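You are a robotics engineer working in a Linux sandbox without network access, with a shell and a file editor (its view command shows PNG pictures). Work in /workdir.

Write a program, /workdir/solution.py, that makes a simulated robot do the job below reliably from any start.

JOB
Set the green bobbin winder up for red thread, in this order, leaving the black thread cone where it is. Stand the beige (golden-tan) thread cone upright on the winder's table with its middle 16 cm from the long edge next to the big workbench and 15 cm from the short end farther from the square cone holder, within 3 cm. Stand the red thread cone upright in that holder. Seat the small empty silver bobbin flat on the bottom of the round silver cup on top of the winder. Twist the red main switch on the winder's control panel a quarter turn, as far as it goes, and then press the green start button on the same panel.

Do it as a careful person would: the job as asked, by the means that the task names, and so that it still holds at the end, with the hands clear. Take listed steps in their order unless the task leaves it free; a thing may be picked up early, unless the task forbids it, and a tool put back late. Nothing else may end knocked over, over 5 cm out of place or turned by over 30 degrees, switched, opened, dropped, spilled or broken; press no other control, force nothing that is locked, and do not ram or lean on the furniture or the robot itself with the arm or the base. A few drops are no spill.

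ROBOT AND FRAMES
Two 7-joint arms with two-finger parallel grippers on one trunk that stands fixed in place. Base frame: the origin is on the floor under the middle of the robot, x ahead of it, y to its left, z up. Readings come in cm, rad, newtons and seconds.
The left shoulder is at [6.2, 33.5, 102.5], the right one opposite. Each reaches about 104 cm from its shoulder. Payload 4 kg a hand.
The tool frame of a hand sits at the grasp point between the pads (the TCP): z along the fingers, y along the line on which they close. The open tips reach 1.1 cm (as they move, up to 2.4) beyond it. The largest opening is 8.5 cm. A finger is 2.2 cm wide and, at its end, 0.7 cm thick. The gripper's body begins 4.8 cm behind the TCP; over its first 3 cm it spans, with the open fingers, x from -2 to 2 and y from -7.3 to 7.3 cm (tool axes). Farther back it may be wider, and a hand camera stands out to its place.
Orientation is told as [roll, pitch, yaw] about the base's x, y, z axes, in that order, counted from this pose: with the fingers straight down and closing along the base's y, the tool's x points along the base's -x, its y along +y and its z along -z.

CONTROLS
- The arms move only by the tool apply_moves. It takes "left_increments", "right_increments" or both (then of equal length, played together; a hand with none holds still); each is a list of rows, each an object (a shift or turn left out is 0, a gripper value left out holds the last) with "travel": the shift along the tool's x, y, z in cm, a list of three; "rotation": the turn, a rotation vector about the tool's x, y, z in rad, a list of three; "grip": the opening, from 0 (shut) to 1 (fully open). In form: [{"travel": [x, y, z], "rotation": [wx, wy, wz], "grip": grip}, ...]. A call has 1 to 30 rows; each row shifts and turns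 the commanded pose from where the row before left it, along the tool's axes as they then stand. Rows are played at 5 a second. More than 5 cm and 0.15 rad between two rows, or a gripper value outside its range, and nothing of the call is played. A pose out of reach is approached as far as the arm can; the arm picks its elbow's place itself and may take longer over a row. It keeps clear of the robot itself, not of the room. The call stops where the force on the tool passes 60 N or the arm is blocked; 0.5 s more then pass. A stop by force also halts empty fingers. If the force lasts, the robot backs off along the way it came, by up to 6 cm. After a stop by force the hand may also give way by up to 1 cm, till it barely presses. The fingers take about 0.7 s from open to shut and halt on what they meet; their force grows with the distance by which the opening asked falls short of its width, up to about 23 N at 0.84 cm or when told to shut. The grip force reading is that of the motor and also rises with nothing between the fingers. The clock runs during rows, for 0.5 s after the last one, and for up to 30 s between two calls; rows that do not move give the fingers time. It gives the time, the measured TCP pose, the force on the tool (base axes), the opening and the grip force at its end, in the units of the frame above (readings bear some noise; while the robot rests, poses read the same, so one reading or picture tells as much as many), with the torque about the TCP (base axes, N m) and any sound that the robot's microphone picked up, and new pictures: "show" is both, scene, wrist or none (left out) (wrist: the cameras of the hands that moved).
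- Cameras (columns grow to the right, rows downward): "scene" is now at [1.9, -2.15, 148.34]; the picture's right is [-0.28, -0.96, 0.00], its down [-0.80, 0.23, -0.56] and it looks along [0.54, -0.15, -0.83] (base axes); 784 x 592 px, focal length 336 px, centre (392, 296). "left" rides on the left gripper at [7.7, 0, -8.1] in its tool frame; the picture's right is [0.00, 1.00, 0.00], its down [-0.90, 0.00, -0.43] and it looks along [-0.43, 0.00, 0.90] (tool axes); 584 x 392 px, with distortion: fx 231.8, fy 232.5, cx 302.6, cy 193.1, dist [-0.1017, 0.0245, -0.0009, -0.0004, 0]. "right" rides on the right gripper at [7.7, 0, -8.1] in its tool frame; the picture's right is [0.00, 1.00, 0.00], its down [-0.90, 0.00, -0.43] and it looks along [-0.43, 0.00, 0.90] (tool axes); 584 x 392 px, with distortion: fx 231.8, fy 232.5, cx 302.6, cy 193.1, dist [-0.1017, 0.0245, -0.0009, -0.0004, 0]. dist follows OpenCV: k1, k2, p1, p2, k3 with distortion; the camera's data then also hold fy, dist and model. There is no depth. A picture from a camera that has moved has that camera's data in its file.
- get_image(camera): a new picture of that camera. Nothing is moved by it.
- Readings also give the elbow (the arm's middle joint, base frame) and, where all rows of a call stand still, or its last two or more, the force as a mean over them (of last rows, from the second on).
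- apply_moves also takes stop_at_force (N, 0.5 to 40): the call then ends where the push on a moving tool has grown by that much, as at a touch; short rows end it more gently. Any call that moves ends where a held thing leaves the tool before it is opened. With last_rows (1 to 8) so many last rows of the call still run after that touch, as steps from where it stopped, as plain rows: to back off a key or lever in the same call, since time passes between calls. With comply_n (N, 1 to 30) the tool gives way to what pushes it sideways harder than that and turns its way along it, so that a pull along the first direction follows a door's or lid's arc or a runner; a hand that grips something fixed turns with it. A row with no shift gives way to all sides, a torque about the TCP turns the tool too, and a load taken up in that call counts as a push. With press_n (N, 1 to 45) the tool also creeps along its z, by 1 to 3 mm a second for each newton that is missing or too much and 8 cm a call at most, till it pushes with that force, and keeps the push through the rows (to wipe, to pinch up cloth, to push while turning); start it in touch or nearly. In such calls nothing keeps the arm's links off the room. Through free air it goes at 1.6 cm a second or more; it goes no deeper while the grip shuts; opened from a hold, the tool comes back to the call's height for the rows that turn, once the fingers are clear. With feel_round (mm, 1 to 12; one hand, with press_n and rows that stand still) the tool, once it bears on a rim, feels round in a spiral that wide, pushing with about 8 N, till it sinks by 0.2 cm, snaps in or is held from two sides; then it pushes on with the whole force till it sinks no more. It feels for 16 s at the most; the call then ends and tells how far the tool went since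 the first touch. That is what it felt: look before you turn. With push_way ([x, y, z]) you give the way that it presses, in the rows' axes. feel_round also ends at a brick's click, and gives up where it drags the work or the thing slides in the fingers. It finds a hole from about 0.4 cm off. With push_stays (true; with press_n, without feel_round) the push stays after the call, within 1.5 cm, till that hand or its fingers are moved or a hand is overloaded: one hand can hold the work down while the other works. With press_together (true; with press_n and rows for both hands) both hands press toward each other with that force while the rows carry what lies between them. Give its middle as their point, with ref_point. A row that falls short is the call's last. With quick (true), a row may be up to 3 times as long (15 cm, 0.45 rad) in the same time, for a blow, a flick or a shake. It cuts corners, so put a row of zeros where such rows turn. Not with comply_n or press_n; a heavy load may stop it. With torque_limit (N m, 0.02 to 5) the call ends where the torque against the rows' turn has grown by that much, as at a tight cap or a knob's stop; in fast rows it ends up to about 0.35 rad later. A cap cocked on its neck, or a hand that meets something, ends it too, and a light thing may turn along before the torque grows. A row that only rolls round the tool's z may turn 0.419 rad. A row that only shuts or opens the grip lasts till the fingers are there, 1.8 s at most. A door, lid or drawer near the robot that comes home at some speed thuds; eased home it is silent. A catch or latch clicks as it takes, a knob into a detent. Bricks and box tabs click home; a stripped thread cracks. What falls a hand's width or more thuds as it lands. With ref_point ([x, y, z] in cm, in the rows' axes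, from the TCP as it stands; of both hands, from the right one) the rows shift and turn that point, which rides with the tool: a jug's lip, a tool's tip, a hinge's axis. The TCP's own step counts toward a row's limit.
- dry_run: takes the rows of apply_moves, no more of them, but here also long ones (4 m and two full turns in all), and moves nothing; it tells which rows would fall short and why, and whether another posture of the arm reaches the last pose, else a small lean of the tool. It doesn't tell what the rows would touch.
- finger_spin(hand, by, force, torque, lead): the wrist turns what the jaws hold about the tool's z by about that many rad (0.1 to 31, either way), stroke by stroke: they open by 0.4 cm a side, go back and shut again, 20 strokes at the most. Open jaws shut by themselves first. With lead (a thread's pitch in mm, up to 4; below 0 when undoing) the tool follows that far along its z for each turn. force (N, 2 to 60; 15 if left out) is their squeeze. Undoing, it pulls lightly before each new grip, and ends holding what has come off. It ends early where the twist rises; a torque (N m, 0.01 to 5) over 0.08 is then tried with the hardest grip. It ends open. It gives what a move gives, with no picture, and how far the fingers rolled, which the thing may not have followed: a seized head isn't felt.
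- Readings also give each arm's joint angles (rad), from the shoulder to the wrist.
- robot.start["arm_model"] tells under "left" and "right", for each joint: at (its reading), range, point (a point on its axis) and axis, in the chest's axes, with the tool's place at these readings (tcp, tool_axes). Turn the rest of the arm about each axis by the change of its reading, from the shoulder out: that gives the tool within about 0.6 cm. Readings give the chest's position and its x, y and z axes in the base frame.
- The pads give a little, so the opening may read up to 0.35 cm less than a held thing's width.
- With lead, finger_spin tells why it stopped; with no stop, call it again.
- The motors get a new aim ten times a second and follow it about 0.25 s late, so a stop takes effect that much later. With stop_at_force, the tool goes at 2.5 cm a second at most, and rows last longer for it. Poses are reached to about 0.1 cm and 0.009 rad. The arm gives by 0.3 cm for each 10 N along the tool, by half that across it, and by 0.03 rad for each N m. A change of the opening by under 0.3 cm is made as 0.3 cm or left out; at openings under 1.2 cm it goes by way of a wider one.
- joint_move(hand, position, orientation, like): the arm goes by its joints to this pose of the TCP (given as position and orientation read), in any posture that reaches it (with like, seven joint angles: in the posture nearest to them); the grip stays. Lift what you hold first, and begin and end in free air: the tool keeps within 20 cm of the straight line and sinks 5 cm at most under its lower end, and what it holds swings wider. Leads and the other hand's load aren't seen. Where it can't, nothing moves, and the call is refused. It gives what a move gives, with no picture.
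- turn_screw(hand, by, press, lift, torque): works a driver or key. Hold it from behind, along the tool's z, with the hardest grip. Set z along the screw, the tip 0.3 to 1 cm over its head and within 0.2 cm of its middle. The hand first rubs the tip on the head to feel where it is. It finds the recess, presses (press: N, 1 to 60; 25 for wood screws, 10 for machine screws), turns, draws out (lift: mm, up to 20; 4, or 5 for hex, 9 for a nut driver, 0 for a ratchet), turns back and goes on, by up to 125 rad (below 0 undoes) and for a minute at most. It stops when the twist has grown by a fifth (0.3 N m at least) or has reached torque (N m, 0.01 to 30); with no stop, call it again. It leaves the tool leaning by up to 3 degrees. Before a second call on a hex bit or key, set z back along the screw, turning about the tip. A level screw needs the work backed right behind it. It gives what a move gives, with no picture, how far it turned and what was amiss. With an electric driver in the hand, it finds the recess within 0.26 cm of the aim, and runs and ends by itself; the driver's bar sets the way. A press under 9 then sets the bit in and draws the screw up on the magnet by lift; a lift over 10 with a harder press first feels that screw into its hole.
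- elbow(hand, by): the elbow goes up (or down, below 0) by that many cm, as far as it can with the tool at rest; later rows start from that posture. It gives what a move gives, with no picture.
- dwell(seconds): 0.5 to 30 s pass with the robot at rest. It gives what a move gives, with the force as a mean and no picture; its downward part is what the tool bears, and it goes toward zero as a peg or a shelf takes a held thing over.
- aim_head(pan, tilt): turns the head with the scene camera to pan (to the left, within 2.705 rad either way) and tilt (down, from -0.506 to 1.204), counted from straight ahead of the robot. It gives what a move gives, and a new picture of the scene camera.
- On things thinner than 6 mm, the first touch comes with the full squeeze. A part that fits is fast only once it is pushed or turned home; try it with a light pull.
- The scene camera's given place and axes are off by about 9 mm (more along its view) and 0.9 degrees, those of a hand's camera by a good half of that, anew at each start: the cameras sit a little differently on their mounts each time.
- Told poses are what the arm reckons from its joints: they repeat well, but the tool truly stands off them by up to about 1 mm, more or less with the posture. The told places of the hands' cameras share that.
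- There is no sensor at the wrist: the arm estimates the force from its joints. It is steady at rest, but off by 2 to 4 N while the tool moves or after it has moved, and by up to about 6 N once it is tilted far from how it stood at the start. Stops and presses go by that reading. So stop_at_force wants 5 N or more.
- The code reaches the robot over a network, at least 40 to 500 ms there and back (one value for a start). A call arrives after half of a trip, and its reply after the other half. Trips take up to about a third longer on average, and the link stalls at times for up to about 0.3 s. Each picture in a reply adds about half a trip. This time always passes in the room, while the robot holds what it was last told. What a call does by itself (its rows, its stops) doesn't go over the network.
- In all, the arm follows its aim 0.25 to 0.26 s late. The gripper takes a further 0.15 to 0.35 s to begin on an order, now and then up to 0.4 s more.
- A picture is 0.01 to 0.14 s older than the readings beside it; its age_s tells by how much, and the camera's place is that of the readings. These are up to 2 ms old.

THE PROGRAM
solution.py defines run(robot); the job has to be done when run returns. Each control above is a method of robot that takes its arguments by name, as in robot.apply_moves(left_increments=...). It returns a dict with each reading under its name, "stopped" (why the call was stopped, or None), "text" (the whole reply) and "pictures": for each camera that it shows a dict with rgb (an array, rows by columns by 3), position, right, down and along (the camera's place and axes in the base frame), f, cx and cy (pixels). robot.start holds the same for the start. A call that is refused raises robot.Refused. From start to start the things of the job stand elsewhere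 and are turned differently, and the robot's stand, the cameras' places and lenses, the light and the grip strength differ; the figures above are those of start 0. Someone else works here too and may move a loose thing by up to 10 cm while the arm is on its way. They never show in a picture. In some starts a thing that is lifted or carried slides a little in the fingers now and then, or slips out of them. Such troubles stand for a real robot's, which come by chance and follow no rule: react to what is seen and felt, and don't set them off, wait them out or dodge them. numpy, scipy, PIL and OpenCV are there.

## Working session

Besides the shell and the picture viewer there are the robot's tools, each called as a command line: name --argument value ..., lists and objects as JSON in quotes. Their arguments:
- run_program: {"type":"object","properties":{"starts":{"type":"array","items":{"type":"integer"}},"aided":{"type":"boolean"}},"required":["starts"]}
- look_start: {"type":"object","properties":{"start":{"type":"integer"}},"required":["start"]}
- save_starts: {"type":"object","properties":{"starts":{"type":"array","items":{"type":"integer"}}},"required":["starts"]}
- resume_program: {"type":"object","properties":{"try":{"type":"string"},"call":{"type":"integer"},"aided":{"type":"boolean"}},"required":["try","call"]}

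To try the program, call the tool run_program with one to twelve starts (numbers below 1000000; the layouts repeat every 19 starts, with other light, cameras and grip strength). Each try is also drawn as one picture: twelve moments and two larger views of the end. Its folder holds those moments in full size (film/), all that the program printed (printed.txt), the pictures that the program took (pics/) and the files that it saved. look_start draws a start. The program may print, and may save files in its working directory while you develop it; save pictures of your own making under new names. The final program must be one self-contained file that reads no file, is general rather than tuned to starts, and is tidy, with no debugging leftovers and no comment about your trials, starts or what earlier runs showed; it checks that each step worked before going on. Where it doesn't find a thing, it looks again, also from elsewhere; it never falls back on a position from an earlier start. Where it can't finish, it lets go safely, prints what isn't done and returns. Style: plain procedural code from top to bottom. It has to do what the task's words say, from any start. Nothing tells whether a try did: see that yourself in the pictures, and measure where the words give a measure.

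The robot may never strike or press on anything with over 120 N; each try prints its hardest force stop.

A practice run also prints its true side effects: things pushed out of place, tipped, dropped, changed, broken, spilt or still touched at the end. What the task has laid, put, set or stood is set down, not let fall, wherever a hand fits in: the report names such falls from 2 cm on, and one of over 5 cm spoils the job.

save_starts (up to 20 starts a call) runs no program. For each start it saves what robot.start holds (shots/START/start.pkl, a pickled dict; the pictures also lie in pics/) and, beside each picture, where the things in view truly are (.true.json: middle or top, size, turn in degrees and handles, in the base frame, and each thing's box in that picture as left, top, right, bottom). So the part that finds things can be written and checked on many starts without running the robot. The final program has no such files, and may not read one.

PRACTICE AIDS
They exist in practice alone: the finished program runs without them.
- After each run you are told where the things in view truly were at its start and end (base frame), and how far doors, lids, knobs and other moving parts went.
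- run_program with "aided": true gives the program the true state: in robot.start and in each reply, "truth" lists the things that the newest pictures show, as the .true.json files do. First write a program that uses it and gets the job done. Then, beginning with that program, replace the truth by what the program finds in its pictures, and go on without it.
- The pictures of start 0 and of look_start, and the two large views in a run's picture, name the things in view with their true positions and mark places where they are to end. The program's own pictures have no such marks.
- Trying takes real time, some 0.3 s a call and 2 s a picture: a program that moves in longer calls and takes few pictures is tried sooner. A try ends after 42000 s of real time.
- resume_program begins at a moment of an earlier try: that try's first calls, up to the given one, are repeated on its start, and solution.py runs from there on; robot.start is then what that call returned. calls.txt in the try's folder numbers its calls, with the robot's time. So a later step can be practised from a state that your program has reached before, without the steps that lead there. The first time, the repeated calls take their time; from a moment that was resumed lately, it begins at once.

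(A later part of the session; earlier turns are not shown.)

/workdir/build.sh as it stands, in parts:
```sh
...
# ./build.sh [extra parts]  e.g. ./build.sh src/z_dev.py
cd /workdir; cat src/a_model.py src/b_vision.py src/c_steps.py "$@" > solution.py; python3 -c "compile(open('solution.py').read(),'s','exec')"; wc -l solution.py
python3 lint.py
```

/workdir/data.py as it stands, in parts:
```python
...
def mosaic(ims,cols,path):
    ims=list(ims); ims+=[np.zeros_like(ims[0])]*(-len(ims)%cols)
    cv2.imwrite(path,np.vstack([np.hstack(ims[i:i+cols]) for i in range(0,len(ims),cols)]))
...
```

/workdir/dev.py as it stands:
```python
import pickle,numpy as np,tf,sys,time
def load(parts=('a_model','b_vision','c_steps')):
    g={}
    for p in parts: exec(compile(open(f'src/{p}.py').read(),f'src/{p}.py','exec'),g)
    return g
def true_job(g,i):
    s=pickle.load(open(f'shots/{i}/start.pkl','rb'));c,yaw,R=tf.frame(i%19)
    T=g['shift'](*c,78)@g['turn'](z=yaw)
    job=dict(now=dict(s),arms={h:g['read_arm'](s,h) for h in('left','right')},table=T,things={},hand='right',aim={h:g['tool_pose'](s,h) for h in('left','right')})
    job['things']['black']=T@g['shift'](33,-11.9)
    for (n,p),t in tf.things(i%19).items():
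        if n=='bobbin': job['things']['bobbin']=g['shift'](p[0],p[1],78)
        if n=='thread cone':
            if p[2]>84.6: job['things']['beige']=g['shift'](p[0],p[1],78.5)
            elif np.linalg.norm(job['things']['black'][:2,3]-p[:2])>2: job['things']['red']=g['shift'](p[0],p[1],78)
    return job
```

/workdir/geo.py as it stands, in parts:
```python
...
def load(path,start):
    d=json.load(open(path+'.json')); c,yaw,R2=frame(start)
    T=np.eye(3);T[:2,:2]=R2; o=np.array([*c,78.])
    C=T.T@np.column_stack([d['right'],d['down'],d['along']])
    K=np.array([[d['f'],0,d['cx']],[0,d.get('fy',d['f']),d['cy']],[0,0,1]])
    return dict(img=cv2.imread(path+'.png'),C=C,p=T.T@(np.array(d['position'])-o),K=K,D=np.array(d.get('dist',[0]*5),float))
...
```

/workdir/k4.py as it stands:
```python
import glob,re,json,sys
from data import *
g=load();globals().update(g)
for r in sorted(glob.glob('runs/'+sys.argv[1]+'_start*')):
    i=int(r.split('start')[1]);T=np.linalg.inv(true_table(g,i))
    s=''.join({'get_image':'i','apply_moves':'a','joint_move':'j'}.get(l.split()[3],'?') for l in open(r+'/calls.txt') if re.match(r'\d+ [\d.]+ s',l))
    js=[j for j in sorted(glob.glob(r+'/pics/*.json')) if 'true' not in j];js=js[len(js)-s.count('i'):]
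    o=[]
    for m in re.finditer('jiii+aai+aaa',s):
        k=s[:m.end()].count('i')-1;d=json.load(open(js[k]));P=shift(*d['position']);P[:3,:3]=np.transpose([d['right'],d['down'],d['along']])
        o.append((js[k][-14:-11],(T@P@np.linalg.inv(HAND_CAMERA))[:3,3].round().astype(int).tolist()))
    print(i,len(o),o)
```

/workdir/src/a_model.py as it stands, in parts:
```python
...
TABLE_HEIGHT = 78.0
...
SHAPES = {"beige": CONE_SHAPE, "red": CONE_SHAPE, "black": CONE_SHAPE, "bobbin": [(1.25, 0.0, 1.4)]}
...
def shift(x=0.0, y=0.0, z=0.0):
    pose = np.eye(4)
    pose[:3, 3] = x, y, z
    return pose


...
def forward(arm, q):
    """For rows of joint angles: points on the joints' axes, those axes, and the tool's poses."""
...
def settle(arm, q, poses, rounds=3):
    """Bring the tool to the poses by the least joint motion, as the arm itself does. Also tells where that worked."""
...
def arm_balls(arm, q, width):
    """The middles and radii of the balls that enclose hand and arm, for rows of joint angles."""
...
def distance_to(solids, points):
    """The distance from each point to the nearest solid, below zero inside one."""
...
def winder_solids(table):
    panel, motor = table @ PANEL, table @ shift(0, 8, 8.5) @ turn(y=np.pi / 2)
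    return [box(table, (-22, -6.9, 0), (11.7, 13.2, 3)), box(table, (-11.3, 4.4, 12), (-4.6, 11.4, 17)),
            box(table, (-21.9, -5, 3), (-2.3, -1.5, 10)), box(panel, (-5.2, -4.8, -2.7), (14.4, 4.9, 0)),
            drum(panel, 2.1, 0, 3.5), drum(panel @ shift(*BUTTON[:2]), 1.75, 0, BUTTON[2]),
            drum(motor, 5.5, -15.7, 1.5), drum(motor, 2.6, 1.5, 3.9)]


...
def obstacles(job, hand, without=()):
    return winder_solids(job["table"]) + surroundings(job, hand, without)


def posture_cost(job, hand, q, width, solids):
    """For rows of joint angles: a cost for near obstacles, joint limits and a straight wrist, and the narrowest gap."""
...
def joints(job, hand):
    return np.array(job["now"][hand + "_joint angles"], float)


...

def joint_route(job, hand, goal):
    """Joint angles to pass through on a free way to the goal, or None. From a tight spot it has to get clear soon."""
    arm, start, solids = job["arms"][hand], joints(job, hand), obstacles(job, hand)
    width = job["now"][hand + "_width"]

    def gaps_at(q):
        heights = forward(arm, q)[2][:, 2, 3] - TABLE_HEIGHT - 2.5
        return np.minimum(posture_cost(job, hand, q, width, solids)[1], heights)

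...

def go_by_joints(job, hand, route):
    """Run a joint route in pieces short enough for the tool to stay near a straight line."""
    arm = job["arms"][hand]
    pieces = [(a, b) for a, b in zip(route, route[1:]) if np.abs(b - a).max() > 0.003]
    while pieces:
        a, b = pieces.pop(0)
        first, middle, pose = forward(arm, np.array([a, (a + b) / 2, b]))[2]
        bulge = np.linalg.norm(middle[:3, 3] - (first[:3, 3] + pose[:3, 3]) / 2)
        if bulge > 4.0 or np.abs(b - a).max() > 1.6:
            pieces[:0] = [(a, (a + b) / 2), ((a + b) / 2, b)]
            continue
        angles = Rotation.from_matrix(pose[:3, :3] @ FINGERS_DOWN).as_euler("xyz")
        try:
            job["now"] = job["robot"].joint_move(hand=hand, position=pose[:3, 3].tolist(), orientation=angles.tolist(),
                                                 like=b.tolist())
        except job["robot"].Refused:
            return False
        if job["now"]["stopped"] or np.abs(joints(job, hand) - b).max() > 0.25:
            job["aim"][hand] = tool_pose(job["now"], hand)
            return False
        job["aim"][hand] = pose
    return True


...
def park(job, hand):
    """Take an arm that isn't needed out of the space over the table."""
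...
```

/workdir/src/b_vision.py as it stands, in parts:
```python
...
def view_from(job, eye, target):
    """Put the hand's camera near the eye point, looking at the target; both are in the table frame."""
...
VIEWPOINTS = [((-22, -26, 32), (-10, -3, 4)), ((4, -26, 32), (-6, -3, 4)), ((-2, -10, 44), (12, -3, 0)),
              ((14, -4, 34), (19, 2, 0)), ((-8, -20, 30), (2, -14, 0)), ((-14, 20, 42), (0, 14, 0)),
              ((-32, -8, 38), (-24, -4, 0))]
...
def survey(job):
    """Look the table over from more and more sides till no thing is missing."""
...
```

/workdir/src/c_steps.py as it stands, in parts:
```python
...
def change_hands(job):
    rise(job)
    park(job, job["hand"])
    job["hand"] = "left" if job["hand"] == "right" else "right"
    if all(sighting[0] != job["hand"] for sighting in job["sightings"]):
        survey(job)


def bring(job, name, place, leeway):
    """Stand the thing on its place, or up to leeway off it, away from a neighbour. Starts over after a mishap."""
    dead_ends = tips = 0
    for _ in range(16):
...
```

run_program --starts '[224,225,226,227,228,229,230,231,235,245,1306,5121]'

```text
start 224: the program ran to its end; ended at 375 s after 186 calls; force stops 0; side effects: none; picture: runs/022_start224/film.png
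truly, at the start (base frame, cm): thread cone middle [39.6, -7.7, 84.9], turned 1.0 degrees; winder table top [69.8, -13.0, 78.0], turned -179.0 degrees; thread cone middle [80.1, -30.2, 84.4], turned 70.0 degrees; bobbin winder cone holder top [39.6, -7.7, 78.5], turned 1.0 degrees; bobbin middle [67.5, -27.9, 78.7], turned 134.0 degrees; bobbin winder cup top [74.9, -15.8, 81.6], turned 1.0 degrees; bobbin winder main switch middle [53.3, -21.9, 87.4], turned to -0.0 degrees (shut 0.0, open 90.0); bobbin winder start button middle [62.7, -20.7, 87.5], slid to -0.0 (shut 0.0, open 0.4); bobbin winder drive wheel middle [71.8, -4.9, 86.5], turned to -0.0 degrees (shut 0.0, open 360.0); bobbin winder turning cup middle [74.9, -15.8, 81.5], turned to 0.0 degrees (shut 0.0, open 360.0)
truly, at the end (base frame, cm): thread cone middle [94.9, -6.4, 84.4], turned -44.0 degrees; winder table top [69.8, -13.0, 78.0], turned -179.0 degrees; thread cone middle [39.7, -7.8, 84.9], turned 59.0 degrees; bobbin middle [74.8, -15.9, 82.3], turned 7.0 degrees; bobbin winder cup top [74.9, -15.8, 81.6], turned -133.0 degrees; bobbin winder main switch middle [53.3, -21.9, 87.4], turned to 90.0 degrees (shut 0.0, open 90.0); bobbin winder start button middle [62.7, -20.7, 87.5], slid to -0.0 (shut 0.0, open 0.4); bobbin winder turning cup middle [74.9, -15.8, 81.5], turned to 3825.9 degrees (shut 0.0, open 360.0); court shoe middle [52.0, 70.6, 94.1], turned 6.0 degrees; bobbin winder drive wheel middle [71.8, -4.9, 86.5], turned to 8386.9 degrees (shut 0.0, open 360.0); lining scraps middle [48.2, 56.6, 92.5], turned 86.0 degrees; bagged pair middle [62.4, 52.9, 104.5], turned 71.0 degrees; thread cone middle [103.1, -24.1, 84.4], turned 91.0 degrees
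truly, parts that move: bobbin winder main switch turns from 0 (shut) to 90 (open) degrees: -0 at the start, -0 to 90 on the way, 90 at the end; bobbin winder start button slides from 0 (shut) to 4 (open) mm: -0 at the start, -0 to 4 on the way, -0 at the end; bobbin winder drive wheel turns from 0 (shut) to 360 (open) degrees: -0 at the start, -0 to 8386.9 on the way, 8386.9 at the end; bobbin winder turning cup turns from 0 (shut) to 360 (open) degrees: 0 at the start, 0 to 3825.9 on the way, 3825.9 at the end
All done

start 225: the program ran to its end; ended at 348 s after 190 calls; force stops 0; side effects: none; picture: runs/022_start225/film.png
truly, at the start (base frame, cm): thread cone middle [32.7, -1.9, 84.9], turned -3.0 degrees; winder table top [62.3, -9.6, 78.0], turned 177.0 degrees; thread cone middle [83.6, -21.9, 84.4], turned 158.0 degrees; bobbin winder cone holder top [32.7, -1.9, 78.5], turned -3.0 degrees; bobbin middle [56.1, -28.6, 78.7], turned 138.0 degrees; bobbin winder cup top [67.1, -12.9, 81.6], turned -3.0 degrees; bobbin winder main switch middle [45.1, -17.1, 87.4], turned to -0.0 degrees (shut 0.0, open 90.0); bobbin winder start button middle [54.6, -16.8, 87.5], slid to -0.0 (shut 0.0, open 0.4); bobbin winder drive wheel middle [65.0, -1.8, 86.5], turned to -0.0 degrees (shut 0.0, open 360.0); bobbin winder turning cup middle [67.1, -12.9, 81.5], turned to 0.0 degrees (shut 0.0, open 360.0)
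truly, at the end (base frame, cm): thread cone middle [87.8, -4.9, 84.4], turned 149.0 degrees; winder table top [62.3, -9.6, 78.0], turned 177.0 degrees; thread cone middle [32.7, -2.0, 84.9], turned 155.0 degrees; bobbin middle [67.1, -12.9, 82.3], turned -32.0 degrees; bobbin winder cup top [67.1, -12.9, 81.6], turned -174.0 degrees; bobbin winder main switch middle [45.1, -17.1, 87.4], turned to 90.0 degrees (shut 0.0, open 90.0); bobbin winder start button middle [54.6, -16.8, 87.5], slid to -0.0 (shut 0.0, open 0.4); bobbin winder turning cup middle [67.1, -12.9, 81.5], turned to 3069.3 degrees (shut 0.0, open 360.0); bobbin winder drive wheel middle [65.0, -1.8, 86.5], turned to 6675.4 degrees (shut 0.0, open 360.0); lining scraps middle [46.7, 61.5, 92.5], turned 81.0 degrees; bagged pair middle [60.4, 56.6, 104.5], turned 66.0 degrees; thread cone middle [94.5, -23.5, 84.4], turned 87.0 degrees
truly, parts that move: bobbin winder main switch turns from 0 (shut) to 90 (open) degrees: -0 at the start, -0 to 90 on the way, 90 at the end; bobbin winder start button slides from 0 (shut) to 4 (open) mm: -0 at the start, -0 to 3.9 on the way, -0 at the end; bobbin winder drive wheel turns from 0 (shut) to 360 (open) degrees: -0 at the start, -0 to 6675.4 on the way, 6675.4 at the end; bobbin winder turning cup turns from 0 (shut) to 360 (open) degrees: 0 at the start, 0 to 3069.3 on the way, 3069.3 at the end
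All done

start 226: the program ran to its end; ended at 367 s after 183 calls; force stops 0; side effects: none; picture: runs/022_start226/film.png
truly, at the start (base frame, cm): thread cone middle [41.0, -15.8, 84.9], turned 7.0 degrees; thread cone middle [95.0, -19.0, 84.4], turned 132.0 degrees; bobbin winder cone holder top [41.0, -15.8, 78.5], turned 7.0 degrees; bobbin middle [67.4, -31.8, 78.7], turned 4.0 degrees; bobbin winder cup top [76.8, -20.5, 81.6], turned 7.0 degrees; bobbin winder main switch middle [55.9, -28.5, 87.4], turned to -0.0 degrees (shut 0.0, open 90.0); bobbin winder start button middle [65.1, -26.5, 87.5], slid to -0.0 (shut 0.0, open 0.4); bobbin winder drive wheel middle [72.7, -9.9, 86.5], turned to -0.0 degrees (shut 0.0, open 360.0); bagged pair middle [64.3, 36.7, 93.4], turned -14.0 degrees
truly, at the end (base frame, cm): thread cone middle [95.7, -8.2, 84.4], turned 53.0 degrees; thread cone middle [41.1, -15.8, 84.9], turned 170.0 degrees; bobbin middle [76.7, -20.6, 82.3], turned -106.0 degrees; bobbin winder cup top [76.8, -20.5, 81.6], turned -106.0 degrees; bobbin winder main switch middle [55.9, -28.5, 87.4], turned to 90.0 degrees (shut 0.0, open 90.0); bobbin winder start button middle [65.1, -26.5, 87.5], slid to -0.0 (shut 0.0, open 0.4); bobbin winder turning cup middle [76.8, -20.5, 81.5], turned to 3847.5 degrees (shut 0.0, open 360.0); bobbin winder drive wheel middle [72.7, -9.9, 86.5], turned to 8559.0 degrees (shut 0.0, open 360.0); lining scraps middle [43.4, 49.1, 92.5], turned 92.0 degrees; bagged pair middle [57.8, 46.8, 104.5], turned 76.0 degrees; thread cone middle [105.7, -26.1, 84.4], turned 97.0 degrees
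truly, parts that move: bobbin winder main switch turns from 0 (shut) to 90 (open) degrees: -0 at the start, -0 to 90 on the way, 90 at the end; bobbin winder start button slides from 0 (shut) to 4 (open) mm: -0 at the start, -0 to 3.3 on the way, -0 at the end; bobbin winder drive wheel turns from 0 (shut) to 360 (open) degrees: -0 at the start, -0 to 8559 on the way, 8559 at the end; heel nailer ram slides from 0 (shut) to 170 (open) mm: -0 at the start, -0 to -0 on the way, -0 at the end; bobbin winder turning cup turns from 0 (shut) to 360 (open) degrees: 0 at the start, -0.8 to 3847.5 on the way, 3847.5 at the end
All done

start 227: the program ran to its end; ended at 8 s after 5 calls; force stops 0; side effects: none; picture: runs/022_start227/film.png
truly, at the start (base frame, cm): thread cone middle [31.9, 3.6, 84.9], turned 2.0 degrees; winder table top [62.1, -1.2, 78.0], turned -178.0 degrees; thread cone middle [84.0, -7.7, 84.4], turned -167.0 degrees; bobbin winder cone holder top [31.9, 3.6, 78.5], turned 2.0 degrees; bobbin middle [47.8, -14.3, 78.7], turned -26.0 degrees; bobbin winder cup top [67.2, -4.0, 81.6], turned 2.0 degrees; bobbin winder main switch middle [45.8, -10.3, 87.4], turned to -0.0 degrees (shut 0.0, open 90.0); bobbin winder start button middle [55.1, -9.0, 87.5], slid to -0.0 (shut 0.0, open 0.4); bobbin winder drive wheel middle [64.1, 6.9, 86.5], turned to -0.0 degrees (shut 0.0, open 360.0); bobbin winder turning cup middle [67.2, -4.0, 81.5], turned to 0.0 degrees (shut 0.0, open 360.0)
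truly, at the end (base frame, cm): thread cone middle [31.9, 3.6, 84.9], turned 2.0 degrees; winder table top [62.1, -1.2, 78.0], turned -178.0 degrees; thread cone middle [84.0, -7.7, 84.4], turned -167.0 degrees; bobbin winder cone holder top [31.9, 3.6, 78.5], turned 2.0 degrees; bobbin middle [47.8, -14.3, 78.7], turned -26.0 degrees; bobbin winder cup top [67.2, -4.0, 81.6], turned 2.0 degrees; bobbin winder main switch middle [45.8, -10.3, 87.4], turned to -0.0 degrees (shut 0.0, open 90.0); bobbin winder start button middle [55.1, -9.0, 87.5], slid to -0.0 (shut 0.0, open 0.4); court shoe middle [43.1, 82.1, 94.1], turned 7.0 degrees; lining scraps middle [39.5, 68.1, 92.5], turned 87.0 degrees; bagged pair middle [53.7, 64.6, 104.5], turned 72.0 degrees; bagged pair middle [43.0, 97.6, 93.9], turned -169.0 degrees; bobbin winder turning cup middle [67.2, -4.0, 81.5], turned to 0.0 degrees (shut 0.0, open 360.0)
truly, parts that move: bobbin winder main switch turns from 0 (shut) to 90 (open) degrees: -0 at the start, -0 to -0 on the way, -0 at the end; bobbin winder start button slides from 0 (shut) to 4 (open) mm: -0 at the start, -0 to -0 on the way, -0 at the end; bobbin winder drive wheel turns from 0 (shut) to 360 (open) degrees: -0 at the start, -0 to -0 on the way, -0 at the end; bobbin winder turning cup turns from 0 (shut) to 360 (open) degrees: 0 at the start, 0 to 0 on the way, 0 at the end
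Not done: stand the beige cone on the table; stand the red cone in the holder; seat the bobbin in the cup; turn the main switch on; press the start button

start 228: the program ran to its end; ended at 346 s after 175 calls; force stops 0; side effects: none; picture: runs/022_start228/film.png
truly, at the start (base frame, cm): thread cone middle [36.0, 1.3, 84.9], turned 7.0 degrees; winder table top [66.5, -1.3, 78.0], turned -173.0 degrees; thread cone middle [86.5, -9.1, 84.4], turned 67.0 degrees; bobbin winder cone holder top [36.0, 1.3, 78.5], turned 7.0 degrees; bobbin middle [52.8, -20.3, 78.7], turned 79.0 degrees; bobbin winder cup top [71.8, -3.7, 81.6], turned 7.0 degrees; bobbin winder main switch middle [50.8, -11.6, 87.4], turned to -0.0 degrees (shut 0.0, open 90.0); bobbin winder start button middle [60.1, -9.6, 87.5], slid to -0.0 (shut 0.0, open 0.4); bobbin winder drive wheel middle [67.8, 6.9, 86.5], turned to -0.0 degrees (shut 0.0, open 360.0)
truly, at the end (base frame, cm): thread cone middle [90.7, 7.4, 84.4], turned -54.0 degrees; winder table top [66.5, -1.3, 78.0], turned -173.0 degrees; thread cone middle [36.2, 1.4, 84.9], turned 68.0 degrees; bobbin middle [71.8, -3.8, 82.3], turned -3.0 degrees; bobbin winder cup top [71.8, -3.7, 81.6], turned -103.0 degrees; bobbin winder main switch middle [50.9, -11.6, 87.4], turned to 90.0 degrees (shut 0.0, open 90.0); bobbin winder start button middle [60.1, -9.6, 87.5], slid to -0.0 (shut 0.0, open 0.4); bobbin winder turning cup middle [71.8, -3.7, 81.5], turned to 3850.3 degrees (shut 0.0, open 360.0); bobbin winder drive wheel middle [67.8, 6.9, 86.5], turned to 8512.6 degrees (shut 0.0, open 360.0); lining scraps middle [38.9, 66.1, 92.5], turned 91.0 degrees; bagged pair middle [53.3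, 63.7, 104.5], turned 76.0 degrees; thread cone middle [100.6, -9.5, 84.4], turned 97.0 degrees
truly, parts that move: bobbin winder main switch turns from 0 (shut) to 90 (open) degrees: -0 at the start, -0 to 90 on the way, 90 at the end; bobbin winder start button slides from 0 (shut) to 4 (open) mm: -0 at the start, -0 to 3.7 on the way, -0 at the end; bobbin winder drive wheel turns from 0 (shut) to 360 (open) degrees: -0 at the start, -0 to 8512.6 on the way, 8512.6 at the end; bobbin winder turning cup turns from 0 (shut) to 360 (open) degrees: 0 at the start, 0 to 3850.3 on the way, 3850.3 at the end
All done

start 229: the program ran to its end; ended at 308 s after 147 calls; force stops 0; side effects: none; picture: runs/022_start229/film.png
truly, at the start (base frame, cm): thread cone middle [32.6, -29.8, 84.9], turned 1.0 degrees; thread cone middle [83.0, -43.1, 84.4], turned -56.0 degrees; bobbin winder cone holder top [32.6, -29.8, 78.5], turned 1.0 degrees; bobbin middle [77.8, -27.6, 78.7], turned -53.0 degrees; bobbin winder cup top [67.7, -38.1, 81.6], turned 1.0 degrees; bobbin winder main switch middle [46.1, -44.0, 87.4], turned to -0.0 degrees (shut 0.0, open 90.0); bobbin winder start button middle [55.5, -42.9, 87.5], slid to -0.0 (shut 0.0, open 0.4); bagged pair middle [61.0, 20.0, 93.4], turned -19.0 degrees; bagged pair middle [55.6, 30.7, 104.5], turned 71.0 degrees; bobbin winder drive wheel middle [64.8, -27.2, 86.5], turned to -0.0 degrees (shut 0.0, open 360.0); bobbin winder turning cup middle [67.7, -38.1, 81.5], turned to 0.0 degrees (shut 0.0, open 360.0)
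truly, at the end (base frame, cm): thread cone middle [89.0, -29.2, 84.4], turned -59.0 degrees; thread cone middle [32.8, -29.9, 84.9], turned -13.0 degrees; bobbin winder cone holder top [32.6, -29.8, 78.5], turned 1.0 degrees; bobbin middle [67.7, -38.4, 82.3], turned -166.0 degrees; bobbin winder cup top [67.7, -38.1, 81.6], turned -111.0 degrees; bobbin winder main switch middle [46.2, -44.0, 87.4], turned to 90.0 degrees (shut 0.0, open 90.0); bobbin winder start button middle [55.5, -42.9, 87.5], slid to -0.0 (shut 0.0, open 0.4); bobbin winder turning cup middle [67.7, -38.1, 81.5], turned to 3848.2 degrees (shut 0.0, open 360.0); bobbin winder drive wheel middle [64.8, -27.2, 86.5], turned to 8563.3 degrees (shut 0.0, open 360.0); bagged pair middle [45.6, 63.9, 93.9], turned -170.0 degrees; court shoe middle [45.3, 48.4, 94.1], turned 6.0 degrees; thread cone middle [95.9, -46.6, 84.4], turned 91.0 degrees
truly, parts that move: bobbin winder main switch turns from 0 (shut) to 90 (open) degrees: -0 at the start, -0 to 90 on the way, 90 at the end; bobbin winder start button slides from 0 (shut) to 4 (open) mm: -0 at the start, -0 to 4 on the way, -0 at the end; bobbin winder drive wheel turns from 0 (shut) to 360 (open) degrees: -0 at the start, -0 to 8563.3 on the way, 8563.3 at the end; bobbin winder turning cup turns from 0 (shut) to 360 (open) degrees: 0 at the start, -0.1 to 3848.2 on the way, 3848.2 at the end
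All done

start 230: the program ran to its end; ended at 419 s after 207 calls; force stops 0; side effects: none; picture: runs/022_start230/film.png
truly, at the start (base frame, cm): thread cone middle [34.1, -6.7, 84.9], turned -1.0 degrees; winder table top [64.1, -13.0, 78.0], turned 179.0 degrees; thread cone middle [81.3, -31.8, 84.4], turned -18.0 degrees; bobbin winder cone holder top [34.1, -6.7, 78.5], turned -1.0 degrees; bobbin middle [76.2, -22.6, 78.7], turned -33.0 degrees; bobbin winder cup top [69.0, -16.0, 81.6], turned -1.0 degrees; bobbin winder main switch middle [47.3, -21.3, 87.4], turned to -0.0 degrees (shut 0.0, open 90.0); bobbin winder start button middle [56.7, -20.5, 87.5], slid to -0.0 (shut 0.0, open 0.4); bobbin winder turning cup middle [69.0, -16.0, 81.5], turned to 0.0 degrees (shut 0.0, open 360.0); bobbin winder drive wheel middle [66.4, -5.0, 86.5], turned to -0.0 degrees (shut 0.0, open 360.0)
truly, at the end (base frame, cm): thread cone middle [89.2, -7.3, 84.4], turned -63.0 degrees; winder table top [64.1, -13.0, 78.0], turned 179.0 degrees; thread cone middle [34.1, -6.5, 84.9], turned -4.0 degrees; bobbin middle [69.1, -16.0, 82.3], turned -135.0 degrees; bobbin winder cup top [69.0, -16.0, 81.6], turned -118.0 degrees; bobbin winder main switch middle [47.3, -21.3, 87.4], turned to 90.0 degrees (shut 0.0, open 90.0); bobbin winder start button middle [56.7, -20.5, 87.5], slid to -0.0 (shut 0.0, open 0.4); bobbin winder turning cup middle [69.0, -16.0, 81.5], turned to 3842.9 degrees (shut 0.0, open 360.0); court shoe middle [49.2, 71.2, 94.1], turned 4.0 degrees; bobbin winder drive wheel middle [66.4, -5.0, 86.5], turned to 8472.3 degrees (shut 0.0, open 360.0); lining scraps middle [45.0, 57.3, 92.5], turned 84.0 degrees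; bagged pair middle [58.9, 53.1, 104.5], turned 69.0 degrees; thread cone middle [96.9, -25.3, 84.4], turned 89.0 degrees
truly, parts that move: bobbin winder main switch turns from 0 (shut) to 90 (open) degrees: -0 at the start, -0 to 90 on the way, 90 at the end; bobbin winder start button slides from 0 (shut) to 4 (open) mm: -0 at the start, -0 to 4 on the way, -0 at the end; bobbin winder turning cup turns from 0 (shut) to 360 (open) degrees: 0 at the start, -0.2 to 3842.9 on the way, 3842.9 at the end; bobbin winder drive wheel turns from 0 (shut) to 360 (open) degrees: -0 at the start, -0 to 8472.3 on the way, 8472.3 at the end
All done

start 231: the program ran to its end; ended at 294 s after 158 calls; force stops 0; side effects: none; picture: runs/022_start231/film.png
truly, at the start (base frame, cm): thread cone middle [38.4, 1.3, 84.9], turned 0.0 degrees; winder table top [68.3, -5.0, 78.0], turned 180.0 degrees; thread cone middle [92.0, -19.4, 84.4], turned 70.0 degrees; bobbin winder cone holder top [38.4, 1.3, 78.5], turned 0.0 degrees; bobbin middle [63.5, -17.6, 78.7], turned 156.0 degrees; bobbin winder cup top [73.3, -8.0, 81.6], turned 0.0 degrees; bobbin winder main switch middle [51.5, -13.3, 87.4], turned to -0.0 degrees (shut 0.0, open 90.0); bobbin winder start button middle [61.0, -12.5, 87.5], slid to -0.0 (shut 0.0, open 0.4); bobbin winder drive wheel middle [70.6, 3.0, 86.5], turned to -0.0 degrees (shut 0.0, open 360.0); bobbin winder turning cup middle [73.3, -8.0, 81.5], turned to 0.0 degrees (shut 0.0, open 360.0)
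truly, at the end (base frame, cm): thread cone middle [93.6, 0.6, 84.4], turned -46.0 degrees; winder table top [68.3, -5.0, 78.0], turned 180.0 degrees; thread cone middle [38.6, 1.4, 84.9], turned 55.0 degrees; bobbin middle [73.5, -8.0, 82.3], turned 43.0 degrees; bobbin winder cup top [73.3, -8.0, 81.6], turned -115.0 degrees; bobbin winder main switch middle [51.6, -13.3, 87.4], turned to 90.0 degrees (shut 0.0, open 90.0); bobbin winder start button middle [61.0, -12.5, 87.5], slid to -0.0 (shut 0.0, open 0.4); bobbin winder turning cup middle [73.3, -8.0, 81.5], turned to 3845.1 degrees (shut 0.0, open 360.0); lining scraps middle [49.1, 65.3, 92.5], turned 84.0 degrees; bagged pair middle [63.1, 61.1, 104.5], turned 69.0 degrees; bobbin winder drive wheel middle [70.6, 3.0, 86.5], turned to 8484.3 degrees (shut 0.0, open 360.0); court shoe middle [53.3, 79.1, 94.1], turned 4.0 degrees; bagged pair middle [68.2, 50.3, 93.4], turned -21.0 degrees; thread cone middle [101.2, -17.2, 84.4], turned 90.0 degrees
truly, parts that move: bobbin winder main switch turns from 0 (shut) to 90 (open) degrees: -0 at the start, -0 to 90 on the way, 90 at the end; bobbin winder start button slides from 0 (shut) to 4 (open) mm: -0 at the start, -0 to 4 on the way, -0 at the end; bobbin winder drive wheel turns from 0 (shut) to 360 (open) degrees: -0 at the start, -0 to 8484.3 on the way, 8484.3 at the end; bobbin winder turning cup turns from 0 (shut) to 360 (open) degrees: 0 at the start, 0 to 3845.1 on the way, 3845.1 at the end
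All done

start 235: the program ran to its end; ended at 244 s after 143 calls; force stops 0; side effects: none; picture: runs/022_start235/film.png
truly, at the start (base frame, cm): thread cone middle [86.7, -16.5, 84.9], turned -131.0 degrees; winder table top [62.5, -35.2, 78.0], turned 49.0 degrees; thread cone middle [39.7, -45.5, 84.4], turned 75.0 degrees; bobbin winder cone holder top [86.7, -16.5, 78.5], turned -131.0 degrees; bobbin middle [52.2, -50.0, 78.7], turned -47.0 degrees; bobbin winder cup top [56.9, -37.0, 81.6], turned -131.0 degrees; bobbin winder main switch middle [67.1, -17.0, 87.4], turned to -0.0 degrees (shut 0.0, open 90.0); bobbin winder start button middle [61.6, -24.7, 87.5], slid to -0.0 (shut 0.0, open 0.4); nail box middle [82.5, 52.4, 92.7], turned -21.0 degrees; heel nailer emergency stop middle [80.7, 51.1, 125.4], slid to 0.0 (shut 0.0, open 0.8); thread cone middle [31.7, -52.1, 84.4], turned -41.0 degrees; bobbin winder turning cup middle [56.9, -37.0, 81.5], turned to 0.0 degrees (shut 0.0, open 360.0); bobbin winder drive wheel middle [67.0, -42.1, 86.5], turned to -0.0 degrees (shut 0.0, open 360.0)
truly, at the end (base frame, cm): thread cone middle [49.9, -59.2, 84.4], turned 169.0 degrees; winder table top [62.5, -35.2, 78.0], turned 49.0 degrees; thread cone middle [86.6, -16.7, 84.9], turned 119.0 degrees; bobbin winder cone holder top [86.7, -16.5, 78.5], turned -131.0 degrees; bobbin middle [57.2, -37.0, 82.3], turned 99.0 degrees; bobbin winder cup top [56.9, -37.0, 81.6], turned -27.0 degrees; bobbin winder main switch middle [67.1, -17.1, 87.4], turned to 90.0 degrees (shut 0.0, open 90.0); bobbin winder start button middle [61.6, -24.7, 87.5], slid to -0.0 (shut 0.0, open 0.4); nail box middle [82.5, 52.4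, 92.7], turned -21.0 degrees; heel nailer emergency stop middle [80.7, 51.1, 125.4], slid to 0.0 (shut 0.0, open 0.8); bobbin winder turning cup middle [56.9, -37.0, 81.5], turned to 3344.5 degrees (shut 0.0, open 360.0); bobbin winder drive wheel middle [67.0, -42.1, 86.5], turned to 7269.1 degrees (shut 0.0, open 360.0); thread cone middle [31.7, -52.1, 84.4], turned -41.0 degrees
truly, parts that move: bobbin winder main switch turns from 0 (shut) to 90 (open) degrees: -0 at the start, -0 to 90 on the way, 90 at the end; bobbin winder start button slides from 0 (shut) to 4 (open) mm: -0 at the start, -0 to 4 on the way, -0 at the end; heel nailer emergency stop slides from 0 (shut) to 8 (open) mm: 0 at the start, 0 to 0 on the way, 0 at the end; bobbin winder turning cup turns from 0 (shut) to 360 (open) degrees: 0 at the start, 0 to 3344.5 on the way, 3344.5 at the end; bobbin winder drive wheel turns from 0 (shut) to 360 (open) degrees: -0 at the start, -0 to 7269.1 on the way, 7269.1 at the end
All done

start 245: the program ran to its end; ended at 283 s after 152 calls; force stops 0; side effects: none; picture: runs/022_start245/film.png
truly, at the start (base frame, cm): thread cone middle [41.0, -15.8, 84.9], turned 7.0 degrees; thread cone middle [95.0, -19.0, 84.4], turned 132.0 degrees; bobbin middle [67.4, -31.8, 78.7], turned 4.0 degrees; bobbin winder cup top [76.8, -20.5, 81.6], turned 7.0 degrees; bobbin winder main switch middle [55.9, -28.5, 87.4], turned to -0.0 degrees (shut 0.0, open 90.0); bobbin winder start button middle [65.1, -26.5, 87.5], slid to -0.0 (shut 0.0, open 0.4); bobbin winder drive wheel middle [72.7, -9.9, 86.5], turned to -0.0 degrees (shut 0.0, open 360.0); bobbin winder turning cup middle [76.8, -20.5, 81.5], turned to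 0.0 degrees (shut 0.0, open 360.0); bagged pair middle [64.3, 36.7, 93.4], turned -14.0 degrees
truly, at the end (base frame, cm): thread cone middle [95.7, -8.1, 84.4], turned -98.0 degrees; thread cone middle [40.9, -15.6, 84.9], turned 178.0 degrees; bobbin middle [76.9, -20.5, 82.3], turned -63.0 degrees; bobbin winder cup top [76.8, -20.5, 81.6], turned -61.0 degrees; bobbin winder main switch middle [55.9, -28.5, 87.4], turned to 90.0 degrees (shut 0.0, open 90.0); bobbin winder start button middle [65.1, -26.5, 87.5], slid to -0.0 (shut 0.0, open 0.4); bobbin winder turning cup middle [76.8, -20.5, 81.5], turned to 3532.5 degrees (shut 0.0, open 360.0); bobbin winder drive wheel middle [72.7, -9.9, 86.5], turned to 7682.1 degrees (shut 0.0, open 360.0); lining scraps middle [43.4, 49.1, 92.5], turned 92.0 degrees; thread cone middle [105.7, -26.1, 84.4], turned 97.0 degrees
truly, parts that move: bobbin winder main switch turns from 0 (shut) to 90 (open) degrees: -0 at the start, -0 to 90 on the way, 90 at the end; bobbin winder start button slides from 0 (shut) to 4 (open) mm: -0 at the start, -0 to 2.7 on the way, -0 at the end; bobbin winder drive wheel turns from 0 (shut) to 360 (open) degrees: -0 at the start, -0 to 7682.1 on the way, 7682.1 at the end; bobbin winder turning cup turns from 0 (shut) to 360 (open) degrees: 0 at the start, -0.1 to 3532.5 on the way, 3532.5 at the end
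All done

start 1306: the program ran to its end; ended at 341 s after 199 calls; force stops 0; side effects: none; picture: runs/022_start1306/film.png
truly, at the start (base frame, cm): thread cone middle [33.8, -26.8, 84.9], turned 5.0 degrees; thread cone middle [83.0, -46.5, 84.4], turned -83.0 degrees; bobbin middle [77.8, -23.8, 78.7], turned 25.0 degrees; bobbin winder cup top [69.4, -32.8, 81.6], turned 5.0 degrees; bobbin winder main switch middle [48.2, -40.1, 87.4], turned to -0.0 degrees (shut 0.0, open 90.0); bobbin winder start button middle [57.5, -38.4, 87.5], slid to -0.0 (shut 0.0, open 0.4); bobbin winder drive wheel middle [65.7, -22.1, 86.5], turned to -0.0 degrees (shut 0.0, open 360.0); bagged pair middle [59.0, 24.8, 93.4], turned -16.0 degrees
truly, at the end (base frame, cm): thread cone middle [89.8, -22.3, 84.4], turned -40.0 degrees; thread cone middle [33.9, -26.9, 84.9], turned -41.0 degrees; bobbin middle [69.4, -32.9, 82.3], turned 26.0 degrees; bobbin winder cup top [69.4, -32.8, 81.6], turned 6.0 degrees; bobbin winder main switch middle [48.2, -40.1, 87.4], turned to 90.0 degrees (shut 0.0, open 90.0); bobbin winder start button middle [57.5, -38.4, 87.5], slid to -0.0 (shut 0.0, open 0.4); bobbin winder turning cup middle [69.4, -32.8, 81.5], turned to 3241.2 degrees (shut 0.0, open 360.0); bobbin winder drive wheel middle [65.7, -22.1, 86.5], turned to 7048.6 degrees (shut 0.0, open 360.0); lining scraps middle [38.6, 38.0, 92.5], turned 89.0 degrees; thread cone middle [98.0, -39.4, 84.4], turned 95.0 degrees
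truly, parts that move: bobbin winder main switch turns from 0 (shut) to 90 (open) degrees: -0 at the start, -0 to 90 on the way, 90 at the end; bobbin winder start button slides from 0 (shut) to 4 (open) mm: -0 at the start, -0 to 3.5 on the way, -0 at the end; bobbin winder drive wheel turns from 0 (shut) to 360 (open) degrees: -0 at the start, -0 to 7048.6 on the way, 7048.6 at the end; bobbin winder turning cup turns from 0 (shut) to 360 (open) degrees: 0 at the start, 0 to 3241.2 on the way, 3241.2 at the end
All done

start 5121: the program ran to its end; ended at 260 s after 150 calls; force stops 0; side effects: none; picture: runs/022_start5121/film.png
truly, at the start (base frame, cm): thread cone middle [33.8, 6.4, 84.9], turned 4.0 degrees; winder table top [64.1, 2.3, 78.0], turned -176.0 degrees; thread cone middle [81.4, -12.8, 84.4], turned 150.0 degrees; bobbin winder cone holder top [33.8, 6.4, 78.5], turned 4.0 degrees; bobbin middle [73.2, -5.4, 78.7], turned 118.0 degrees; bobbin winder cup top [69.3, -0.3, 81.6], turned 4.0 degrees; bobbin winder main switch middle [48.0, -7.2, 87.4], turned to -0.0 degrees (shut 0.0, open 90.0); bobbin winder start button middle [57.3, -5.7, 87.5], slid to -0.0 (shut 0.0, open 0.4); bobbin winder drive wheel middle [65.9, 10.5, 86.5], turned to -0.0 degrees (shut 0.0, open 360.0); bobbin winder turning cup middle [69.3, -0.3, 81.5], turned to 0.0 degrees (shut 0.0, open 360.0)
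truly, at the end (base frame, cm): thread cone middle [88.8, 9.6, 84.4], turned -71.0 degrees; winder table top [64.1, 2.3, 78.0], turned -176.0 degrees; thread cone middle [33.9, 6.5, 84.9], turned 133.0 degrees; bobbin winder cone holder top [33.8, 6.4, 78.5], turned 4.0 degrees; bobbin middle [69.3, -0.4, 82.3], turned -135.0 degrees; bobbin winder cup top [69.3, -0.3, 81.6], turned 111.0 degrees; bobbin winder main switch middle [48.0, -7.2, 87.4], turned to 90.0 degrees (shut 0.0, open 90.0); bobbin winder start button middle [57.3, -5.7, 87.5], slid to -0.0 (shut 0.0, open 0.4); lining scraps middle [40.0, 71.0, 92.5], turned 88.0 degrees; bobbin winder turning cup middle [69.3, -0.3, 81.5], turned to 3707.1 degrees (shut 0.0, open 360.0); bagged pair middle [54.2, 67.9, 104.5], turned 73.0 degrees; bobbin winder drive wheel middle [65.9, 10.5, 86.5], turned to 8081.3 degrees (shut 0.0, open 360.0); bagged pair middle [60.1, 57.5, 93.4], turned -17.0 degrees; thread cone middle [97.8, -7.6, 84.4], turned 94.0 degrees
truly, parts that move: bobbin winder main switch turns from 0 (shut) to 90 (open) degrees: -0 at the start, -0 to 90 on the way, 90 at the end; bobbin winder start button slides from 0 (shut) to 4 (open) mm: -0 at the start, -0 to 3.9 on the way, -0 at the end; bobbin winder drive wheel turns from 0 (shut) to 360 (open) degrees: -0 at the start, -0 to 8081.3 on the way, 8081.3 at the end; bobbin winder turning cup turns from 0 (shut) to 360 (open) degrees: 0 at the start, -0.3 to 3707.1 on the way, 3707.1 at the end
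All done
```

```bash
cd /workdir && cat runs/022_start227/calls.txt; ls runs/022_start227/pics; python3 k4.py 022 | cut -c1-190; python3 -c "
from data import *
mosaic([cv2.imread(p) for p in sorted(glob.glob('runs/022_start227/pics/*scene.png'))[1:]],2,'v/a.png')"
```

```text
1 0.1 s get_image
2 3.0 s joint_move
3 4.9 s joint_move
4 7.0 s joint_move
5 8.4 s joint_move
000_left.json
000_left.png
000_right.json
000_right.png
000_scene.json
000_scene.png
001_scene.json
001_scene.png
1306 5 [('036', [-30, 3, 14]), ('071', [15, -20, 13]), ('110', [13, 5, 6]), ('143', [14, 6, 6]), ('164', [14, 4, 6])]
224 5 [('034', [-30, 3, 14]), ('074', [8, -16, 13]), ('108', [-30, 7, 14]), ('132', [-3, -14, 6]), ('148', [-2, -14, 6])]
225 4 [('035', [-31, 7, 14]), ('077', [-30, -15, 9]), ('112', [20, -10, 13]), ('146', [-4, -21, 6])]
226 4 [('032', [-31, 8, 14]), ('072', [21, -5, 13]), ('116', [-30, -10, 13]), ('140', [-6, -14, 6])]
227 0 []
228 4 [('035', [-29, 4, 14]), ('078', [17, -9, 13]), ('095', [17, -9, 13]), ('128', [-16, -17, 6])]
229 3 [('030', [-30, 3, 14]), ('070', [18, -11, 13]), ('106', [15, 7, 6])]
230 5 [('031', [-29, 4, 14]), ('053', [-30, 5, 14]), ('093', [16, -16, 13]), ('133', [1, -17, 13]), ('171', [12, -11, 6])]
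231 3 [('035', [-30, 3, 14]), ('072', [21, -13, 13]), ('112', [-5, -15, 6])]
235 3 [('025', [-30, 3, 14]), ('061', [21, -13, 13]), ('097', [18, 0, 6])]
245 3 [('031', [-30, 3, 14]), ('072', [21, -5, 13]), ('109', [-6, -14, 6])]
5121 3 [('028', [-29, 4, 14]), ('064', [14, -16, 13]), ('103', [9, -11, 6])]
```

View /workdir/v/a.png

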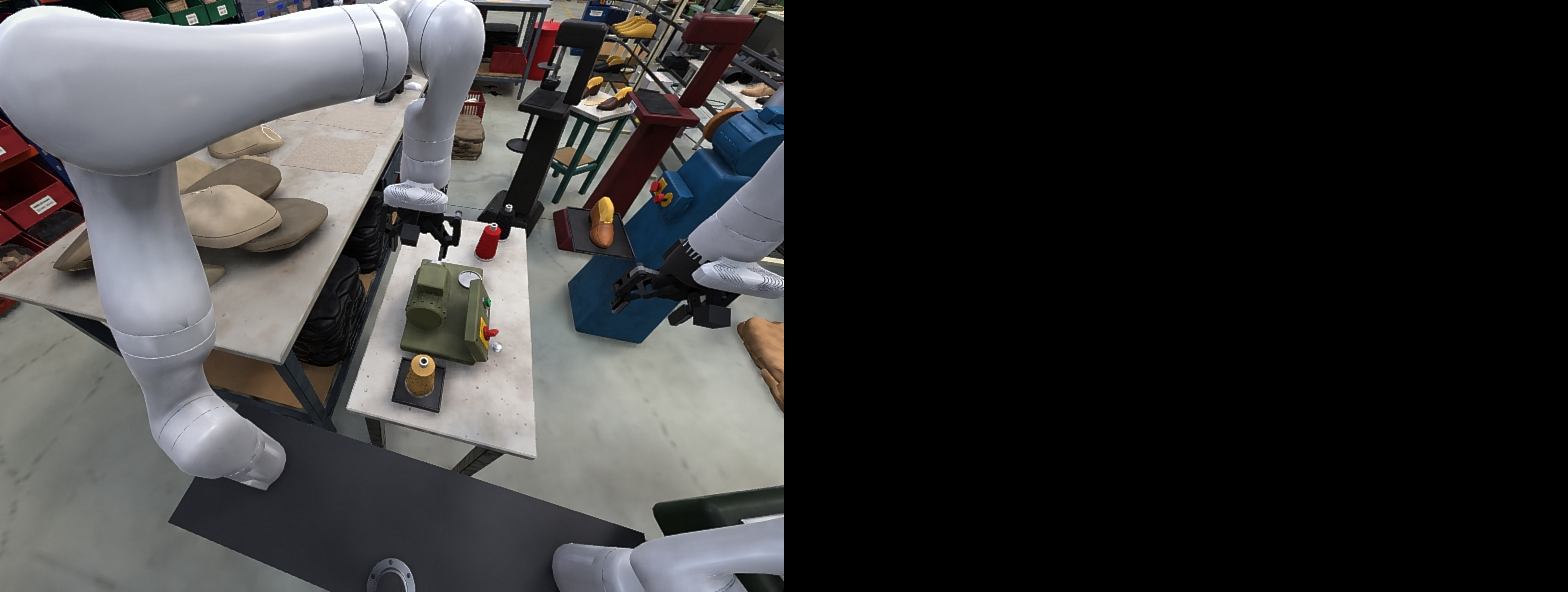

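save_starts --starts '[227]'

```text
shots/227: start.pkl, pics/000_scene.true.json, pics/000_right.true.json, pics/000_left.true.json
```

```bash
cd /workdir && cat > k2.py <<'EOF'
from data import *
g=load(['a_model','b_vision','c_steps']);globals().update(g)
np.set_printoptions(precision=1,suppress=True,linewidth=150)
def fake_go(job,hand,route):
    print(hand[0],len(route),end=' ');job['now'][hand+'_joint angles']=route[-1].tolist(); return True
g['go_by_joints']=fake_go
for i in map(int,sys.argv[1:]):
    job=true_job(g,i);job['things']={};print(i,end=': ');park(job,'left');h='right'
    m,r=arm_balls(job['arms'][h],joints(job,h)[None],8.5)
    for k,s in enumerate(obstacles(job,h)):
        d=distance_to([s],m)[0]-r
        if d.min()<3: print('solid',k,len(obstacles(job,h)),'ball',d.argmin(),d.min().round(1),m[0,d.argmin()],end='; ')
    print(joints(job,h),[view_from(job,*v) for v in VIEWPOINTS])
EOF
python3 k2.py 227; ls shots | wc -l
```

```text
227: l 4 r 4 [ 2.2 -0.7  1.4  1.6  0.7  1.7  2.4] [False, False, False, False, False, False, True]
20
```

```bash
cd /workdir && cat >> k2.py <<'EOF'
jr=g['joint_route'];seen=[]
def jr2(job,hand,goal):
    a=joints(job,hand);q=a+np.linspace(0,1,40)[:,None]*(goal-a);m,r=arm_balls(job['arms'][hand],q,8.5)
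    D=np.array([distance_to([s],m)-r for s in obstacles(job,hand)]);k=np.unravel_index(D.argmin(),D.shape)
    t=time.time();o=jr(job,hand,goal)
    print(goal,D.min().round(1),np.array(k),m[k[1],k[2]],o is not None,round(time.time()-t,1));return o
g['joint_route']=jr2
job=true_job(g,227);job['things']={};park(job,'left');view_from(job,*VIEWPOINTS[0]);print(job['arms']['right']['range'].T,len(winder_solids(job['table'])),len(obstacles(job,'right')))
EOF
python3 k2.py
```

```text
[-0.9  0.3  0.7  1.3 -0.2  1.6  2.6] -2.5 [21 17  0] [ 53.1  42.3 109. ] True 0.2
l 4 [ 0.3  0.6  1.3  2.3 -1.3  1.8  2.8] -0.9 [24  7 32] [ 11.8 -50.4 140.4] False 0.9
[ 0.   0.4  0.8  2.3 -1.3  1.5  2.7] -0.8 [24  7 32] [ 11.2 -52.  139.7] False 1.0
[-0.1  0.6  0.6  1.9 -1.2  1.7  2.6] -0.8 [24  6 32] [ 11.9 -52.  139.6] False 0.8
[ 0.   0.4  0.8  2.3  1.9 -1.5 -0.4] -0.8 [24  7 32] [ 11.2 -52.  139.7] False 0.9
[ 0.7  0.3  1.2  2.2 -1.2  1.3  2.3] -0.9 [24  9 32] [ 11.8 -51.2 140. ] False 0.9
[ 0.8  0.5  1.6  2.2 -1.2  1.7  2.4] -1.1 [24  7 32] [ 13.7 -50.6 140. ] False 0.9
[[-3.1 -2.2 -3.1  0.  -3.1 -2.  -3.1]
 [ 3.1  2.2  3.1  2.5  3.1  2.   3.1]] 8 28
```

```bash
cd /workdir && cp src/a_model.py src/a_model_021.bak && python3 - <<'EOF'
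s=open('src/a_model.py').read()
a=s.index('def joint_route');b=s.index('def go_by_joints')
s=s[:a]+'''def connect(start, goal, targets, advance):
    """Grow routes from both ends toward the targets till two meet, and cut its corners. Gives None if none meet."""
    trees = [[start]], [[goal]]
    for count, target in enumerate(targets):
        for tree in trees[::-1] if count % 2 else trees:
            route = tree[np.linalg.norm([route[-1] - target for route in tree], axis=1).argmin()]
            target = advance(route[-1], target)
            tree.append(route + [target])
        if trees[0][-1][-1] is trees[1][-1][-1]:
            route, rest = [start], trees[1][-1] + trees[0][-1][:0:-1]
            while rest:
                farthest = next((k for k, q in enumerate(rest) if advance(route[-1], q) is q), -1)
                route, rest = route + [rest[farthest]], rest[:farthest]
            return route
    return None


def joint_route(job, hand, goal):
    """Joint angles to pass through on a free way to the goal, or None. From a tight spot it has to get clear soon."""
    arm, start, solids = job["arms"][hand], joints(job, hand), obstacles(job, hand)

    def gaps_at(q):
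        heights = forward(arm, q)[2][:, 2, 3] - TABLE_HEIGHT - 2.5
        return np.minimum(posture_cost(job, hand, q, job["now"][hand + "_width"], solids)[1], heights)

    def advance(a, b):
        """The posture b if the way to it is free, else one well before the obstacle."""
        q = a + np.linspace(0, 1, int(np.abs(b - a).max() / 0.04) + 2)[:, None] * (b - a)
        leaving = np.minimum(at_start + gain * np.abs(q - start).max(1), max(at_start, 1.0))
        tight = gaps_at(q) < np.minimum(room, np.minimum(leaving, at_goal) - slack)
        return q[int(0.7 * tight.argmax())] if tight.any() else b

    ends = np.array([start, goal] * 3)
    at_start, at_goal = gaps_at(ends[:2])
    above = np.array([shift(z=height) for height in np.repeat([8, 16, 26], 2)]) @ forward(arm, ends)[2]
    dice = np.random.default_rng(0)
    scatter = start + dice.random((300, 7)) * (goal - start) + dice.normal(0, np.linspace([0.1] * 7, 0.7, 300))
    targets = np.clip(np.vstack([settle(arm, ends, above, 8)[0], scatter]), *(arm["range"] + [0.15, -0.15]).T)
    for room, slack, gain in [(2.5, 0.3, 10), (1.2, 0.6, 10), (1.2, 0.6, 3)] if at_goal > 0 else []:
        route = connect(start, goal, [goal, start, *targets], advance)
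        if route:
            return route
    return None


'''+s[b:]
open('src/a_model.py','w').write(s)
s=open('src/c_steps.py').read()
a='''            survey(job)
        if name not in job["things"]:
            return False
'''
assert s.count(a)==1
s=s.replace(a,'''            survey(job)
        if name not in job["things"]:
            change_hands(job)
        if name not in job["things"]:
            return False
''')
a='''    if all(sighting[0] != job["hand"] for sighting in job["sightings"]):
'''
assert s.count(a)==1
s=s.replace(a,'''    if len(job["things"]) < len(SHAPES) or all(sighting[0] != job["hand"] for sighting in job["sightings"]):
''')
open('src/c_steps.py','w').write(s)
EOF
cp src/a_model_021.bak src/a_old.py
cat > t8.py <<'EOF'
from data import *
g=load([sys.argv[1],'b_vision','c_steps']);globals().update(g)
L=[]
def fake_go(job,hand,route):
    L.append((len(route),np.linalg.norm(np.diff(route,axis=0),axis=1).sum()/max(1e-3,np.linalg.norm(route[-1]-route[0]))));job['now'][hand+'_joint angles']=route[-1].tolist(); return True
g['go_by_joints']=fake_go
jr=g['joint_route'];F=[]
def jr2(job,hand,goal):
    t=time.time();o=jr(job,hand,goal);F.append((o is None,time.time()-t));return o
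g['joint_route']=jr2
S=sorted(int(p.split('/')[1]) for p in glob.glob('shots/*'))
for i in S:
    job=true_job(g,i);th=job['things'];job['things']={};n=len(F);park(job,'left');v=[view_from(job,*v) for v in VIEWPOINTS[:4]]
    f=np.array(F[n:])
    if not all(v) or f[:,0].any() or f[:,1].max()>1.5: print(i,np.int32(v),int(f[:,0].sum()),f[:,1].max().round(1),end='; ')
print(len(S),'legs',np.bincount(np.int32(np.array(L)[:,0])),'detour',np.percentile(np.array(L)[:,1],(90,99,100)).round(2))
EOF
```

```text
(no output)
```

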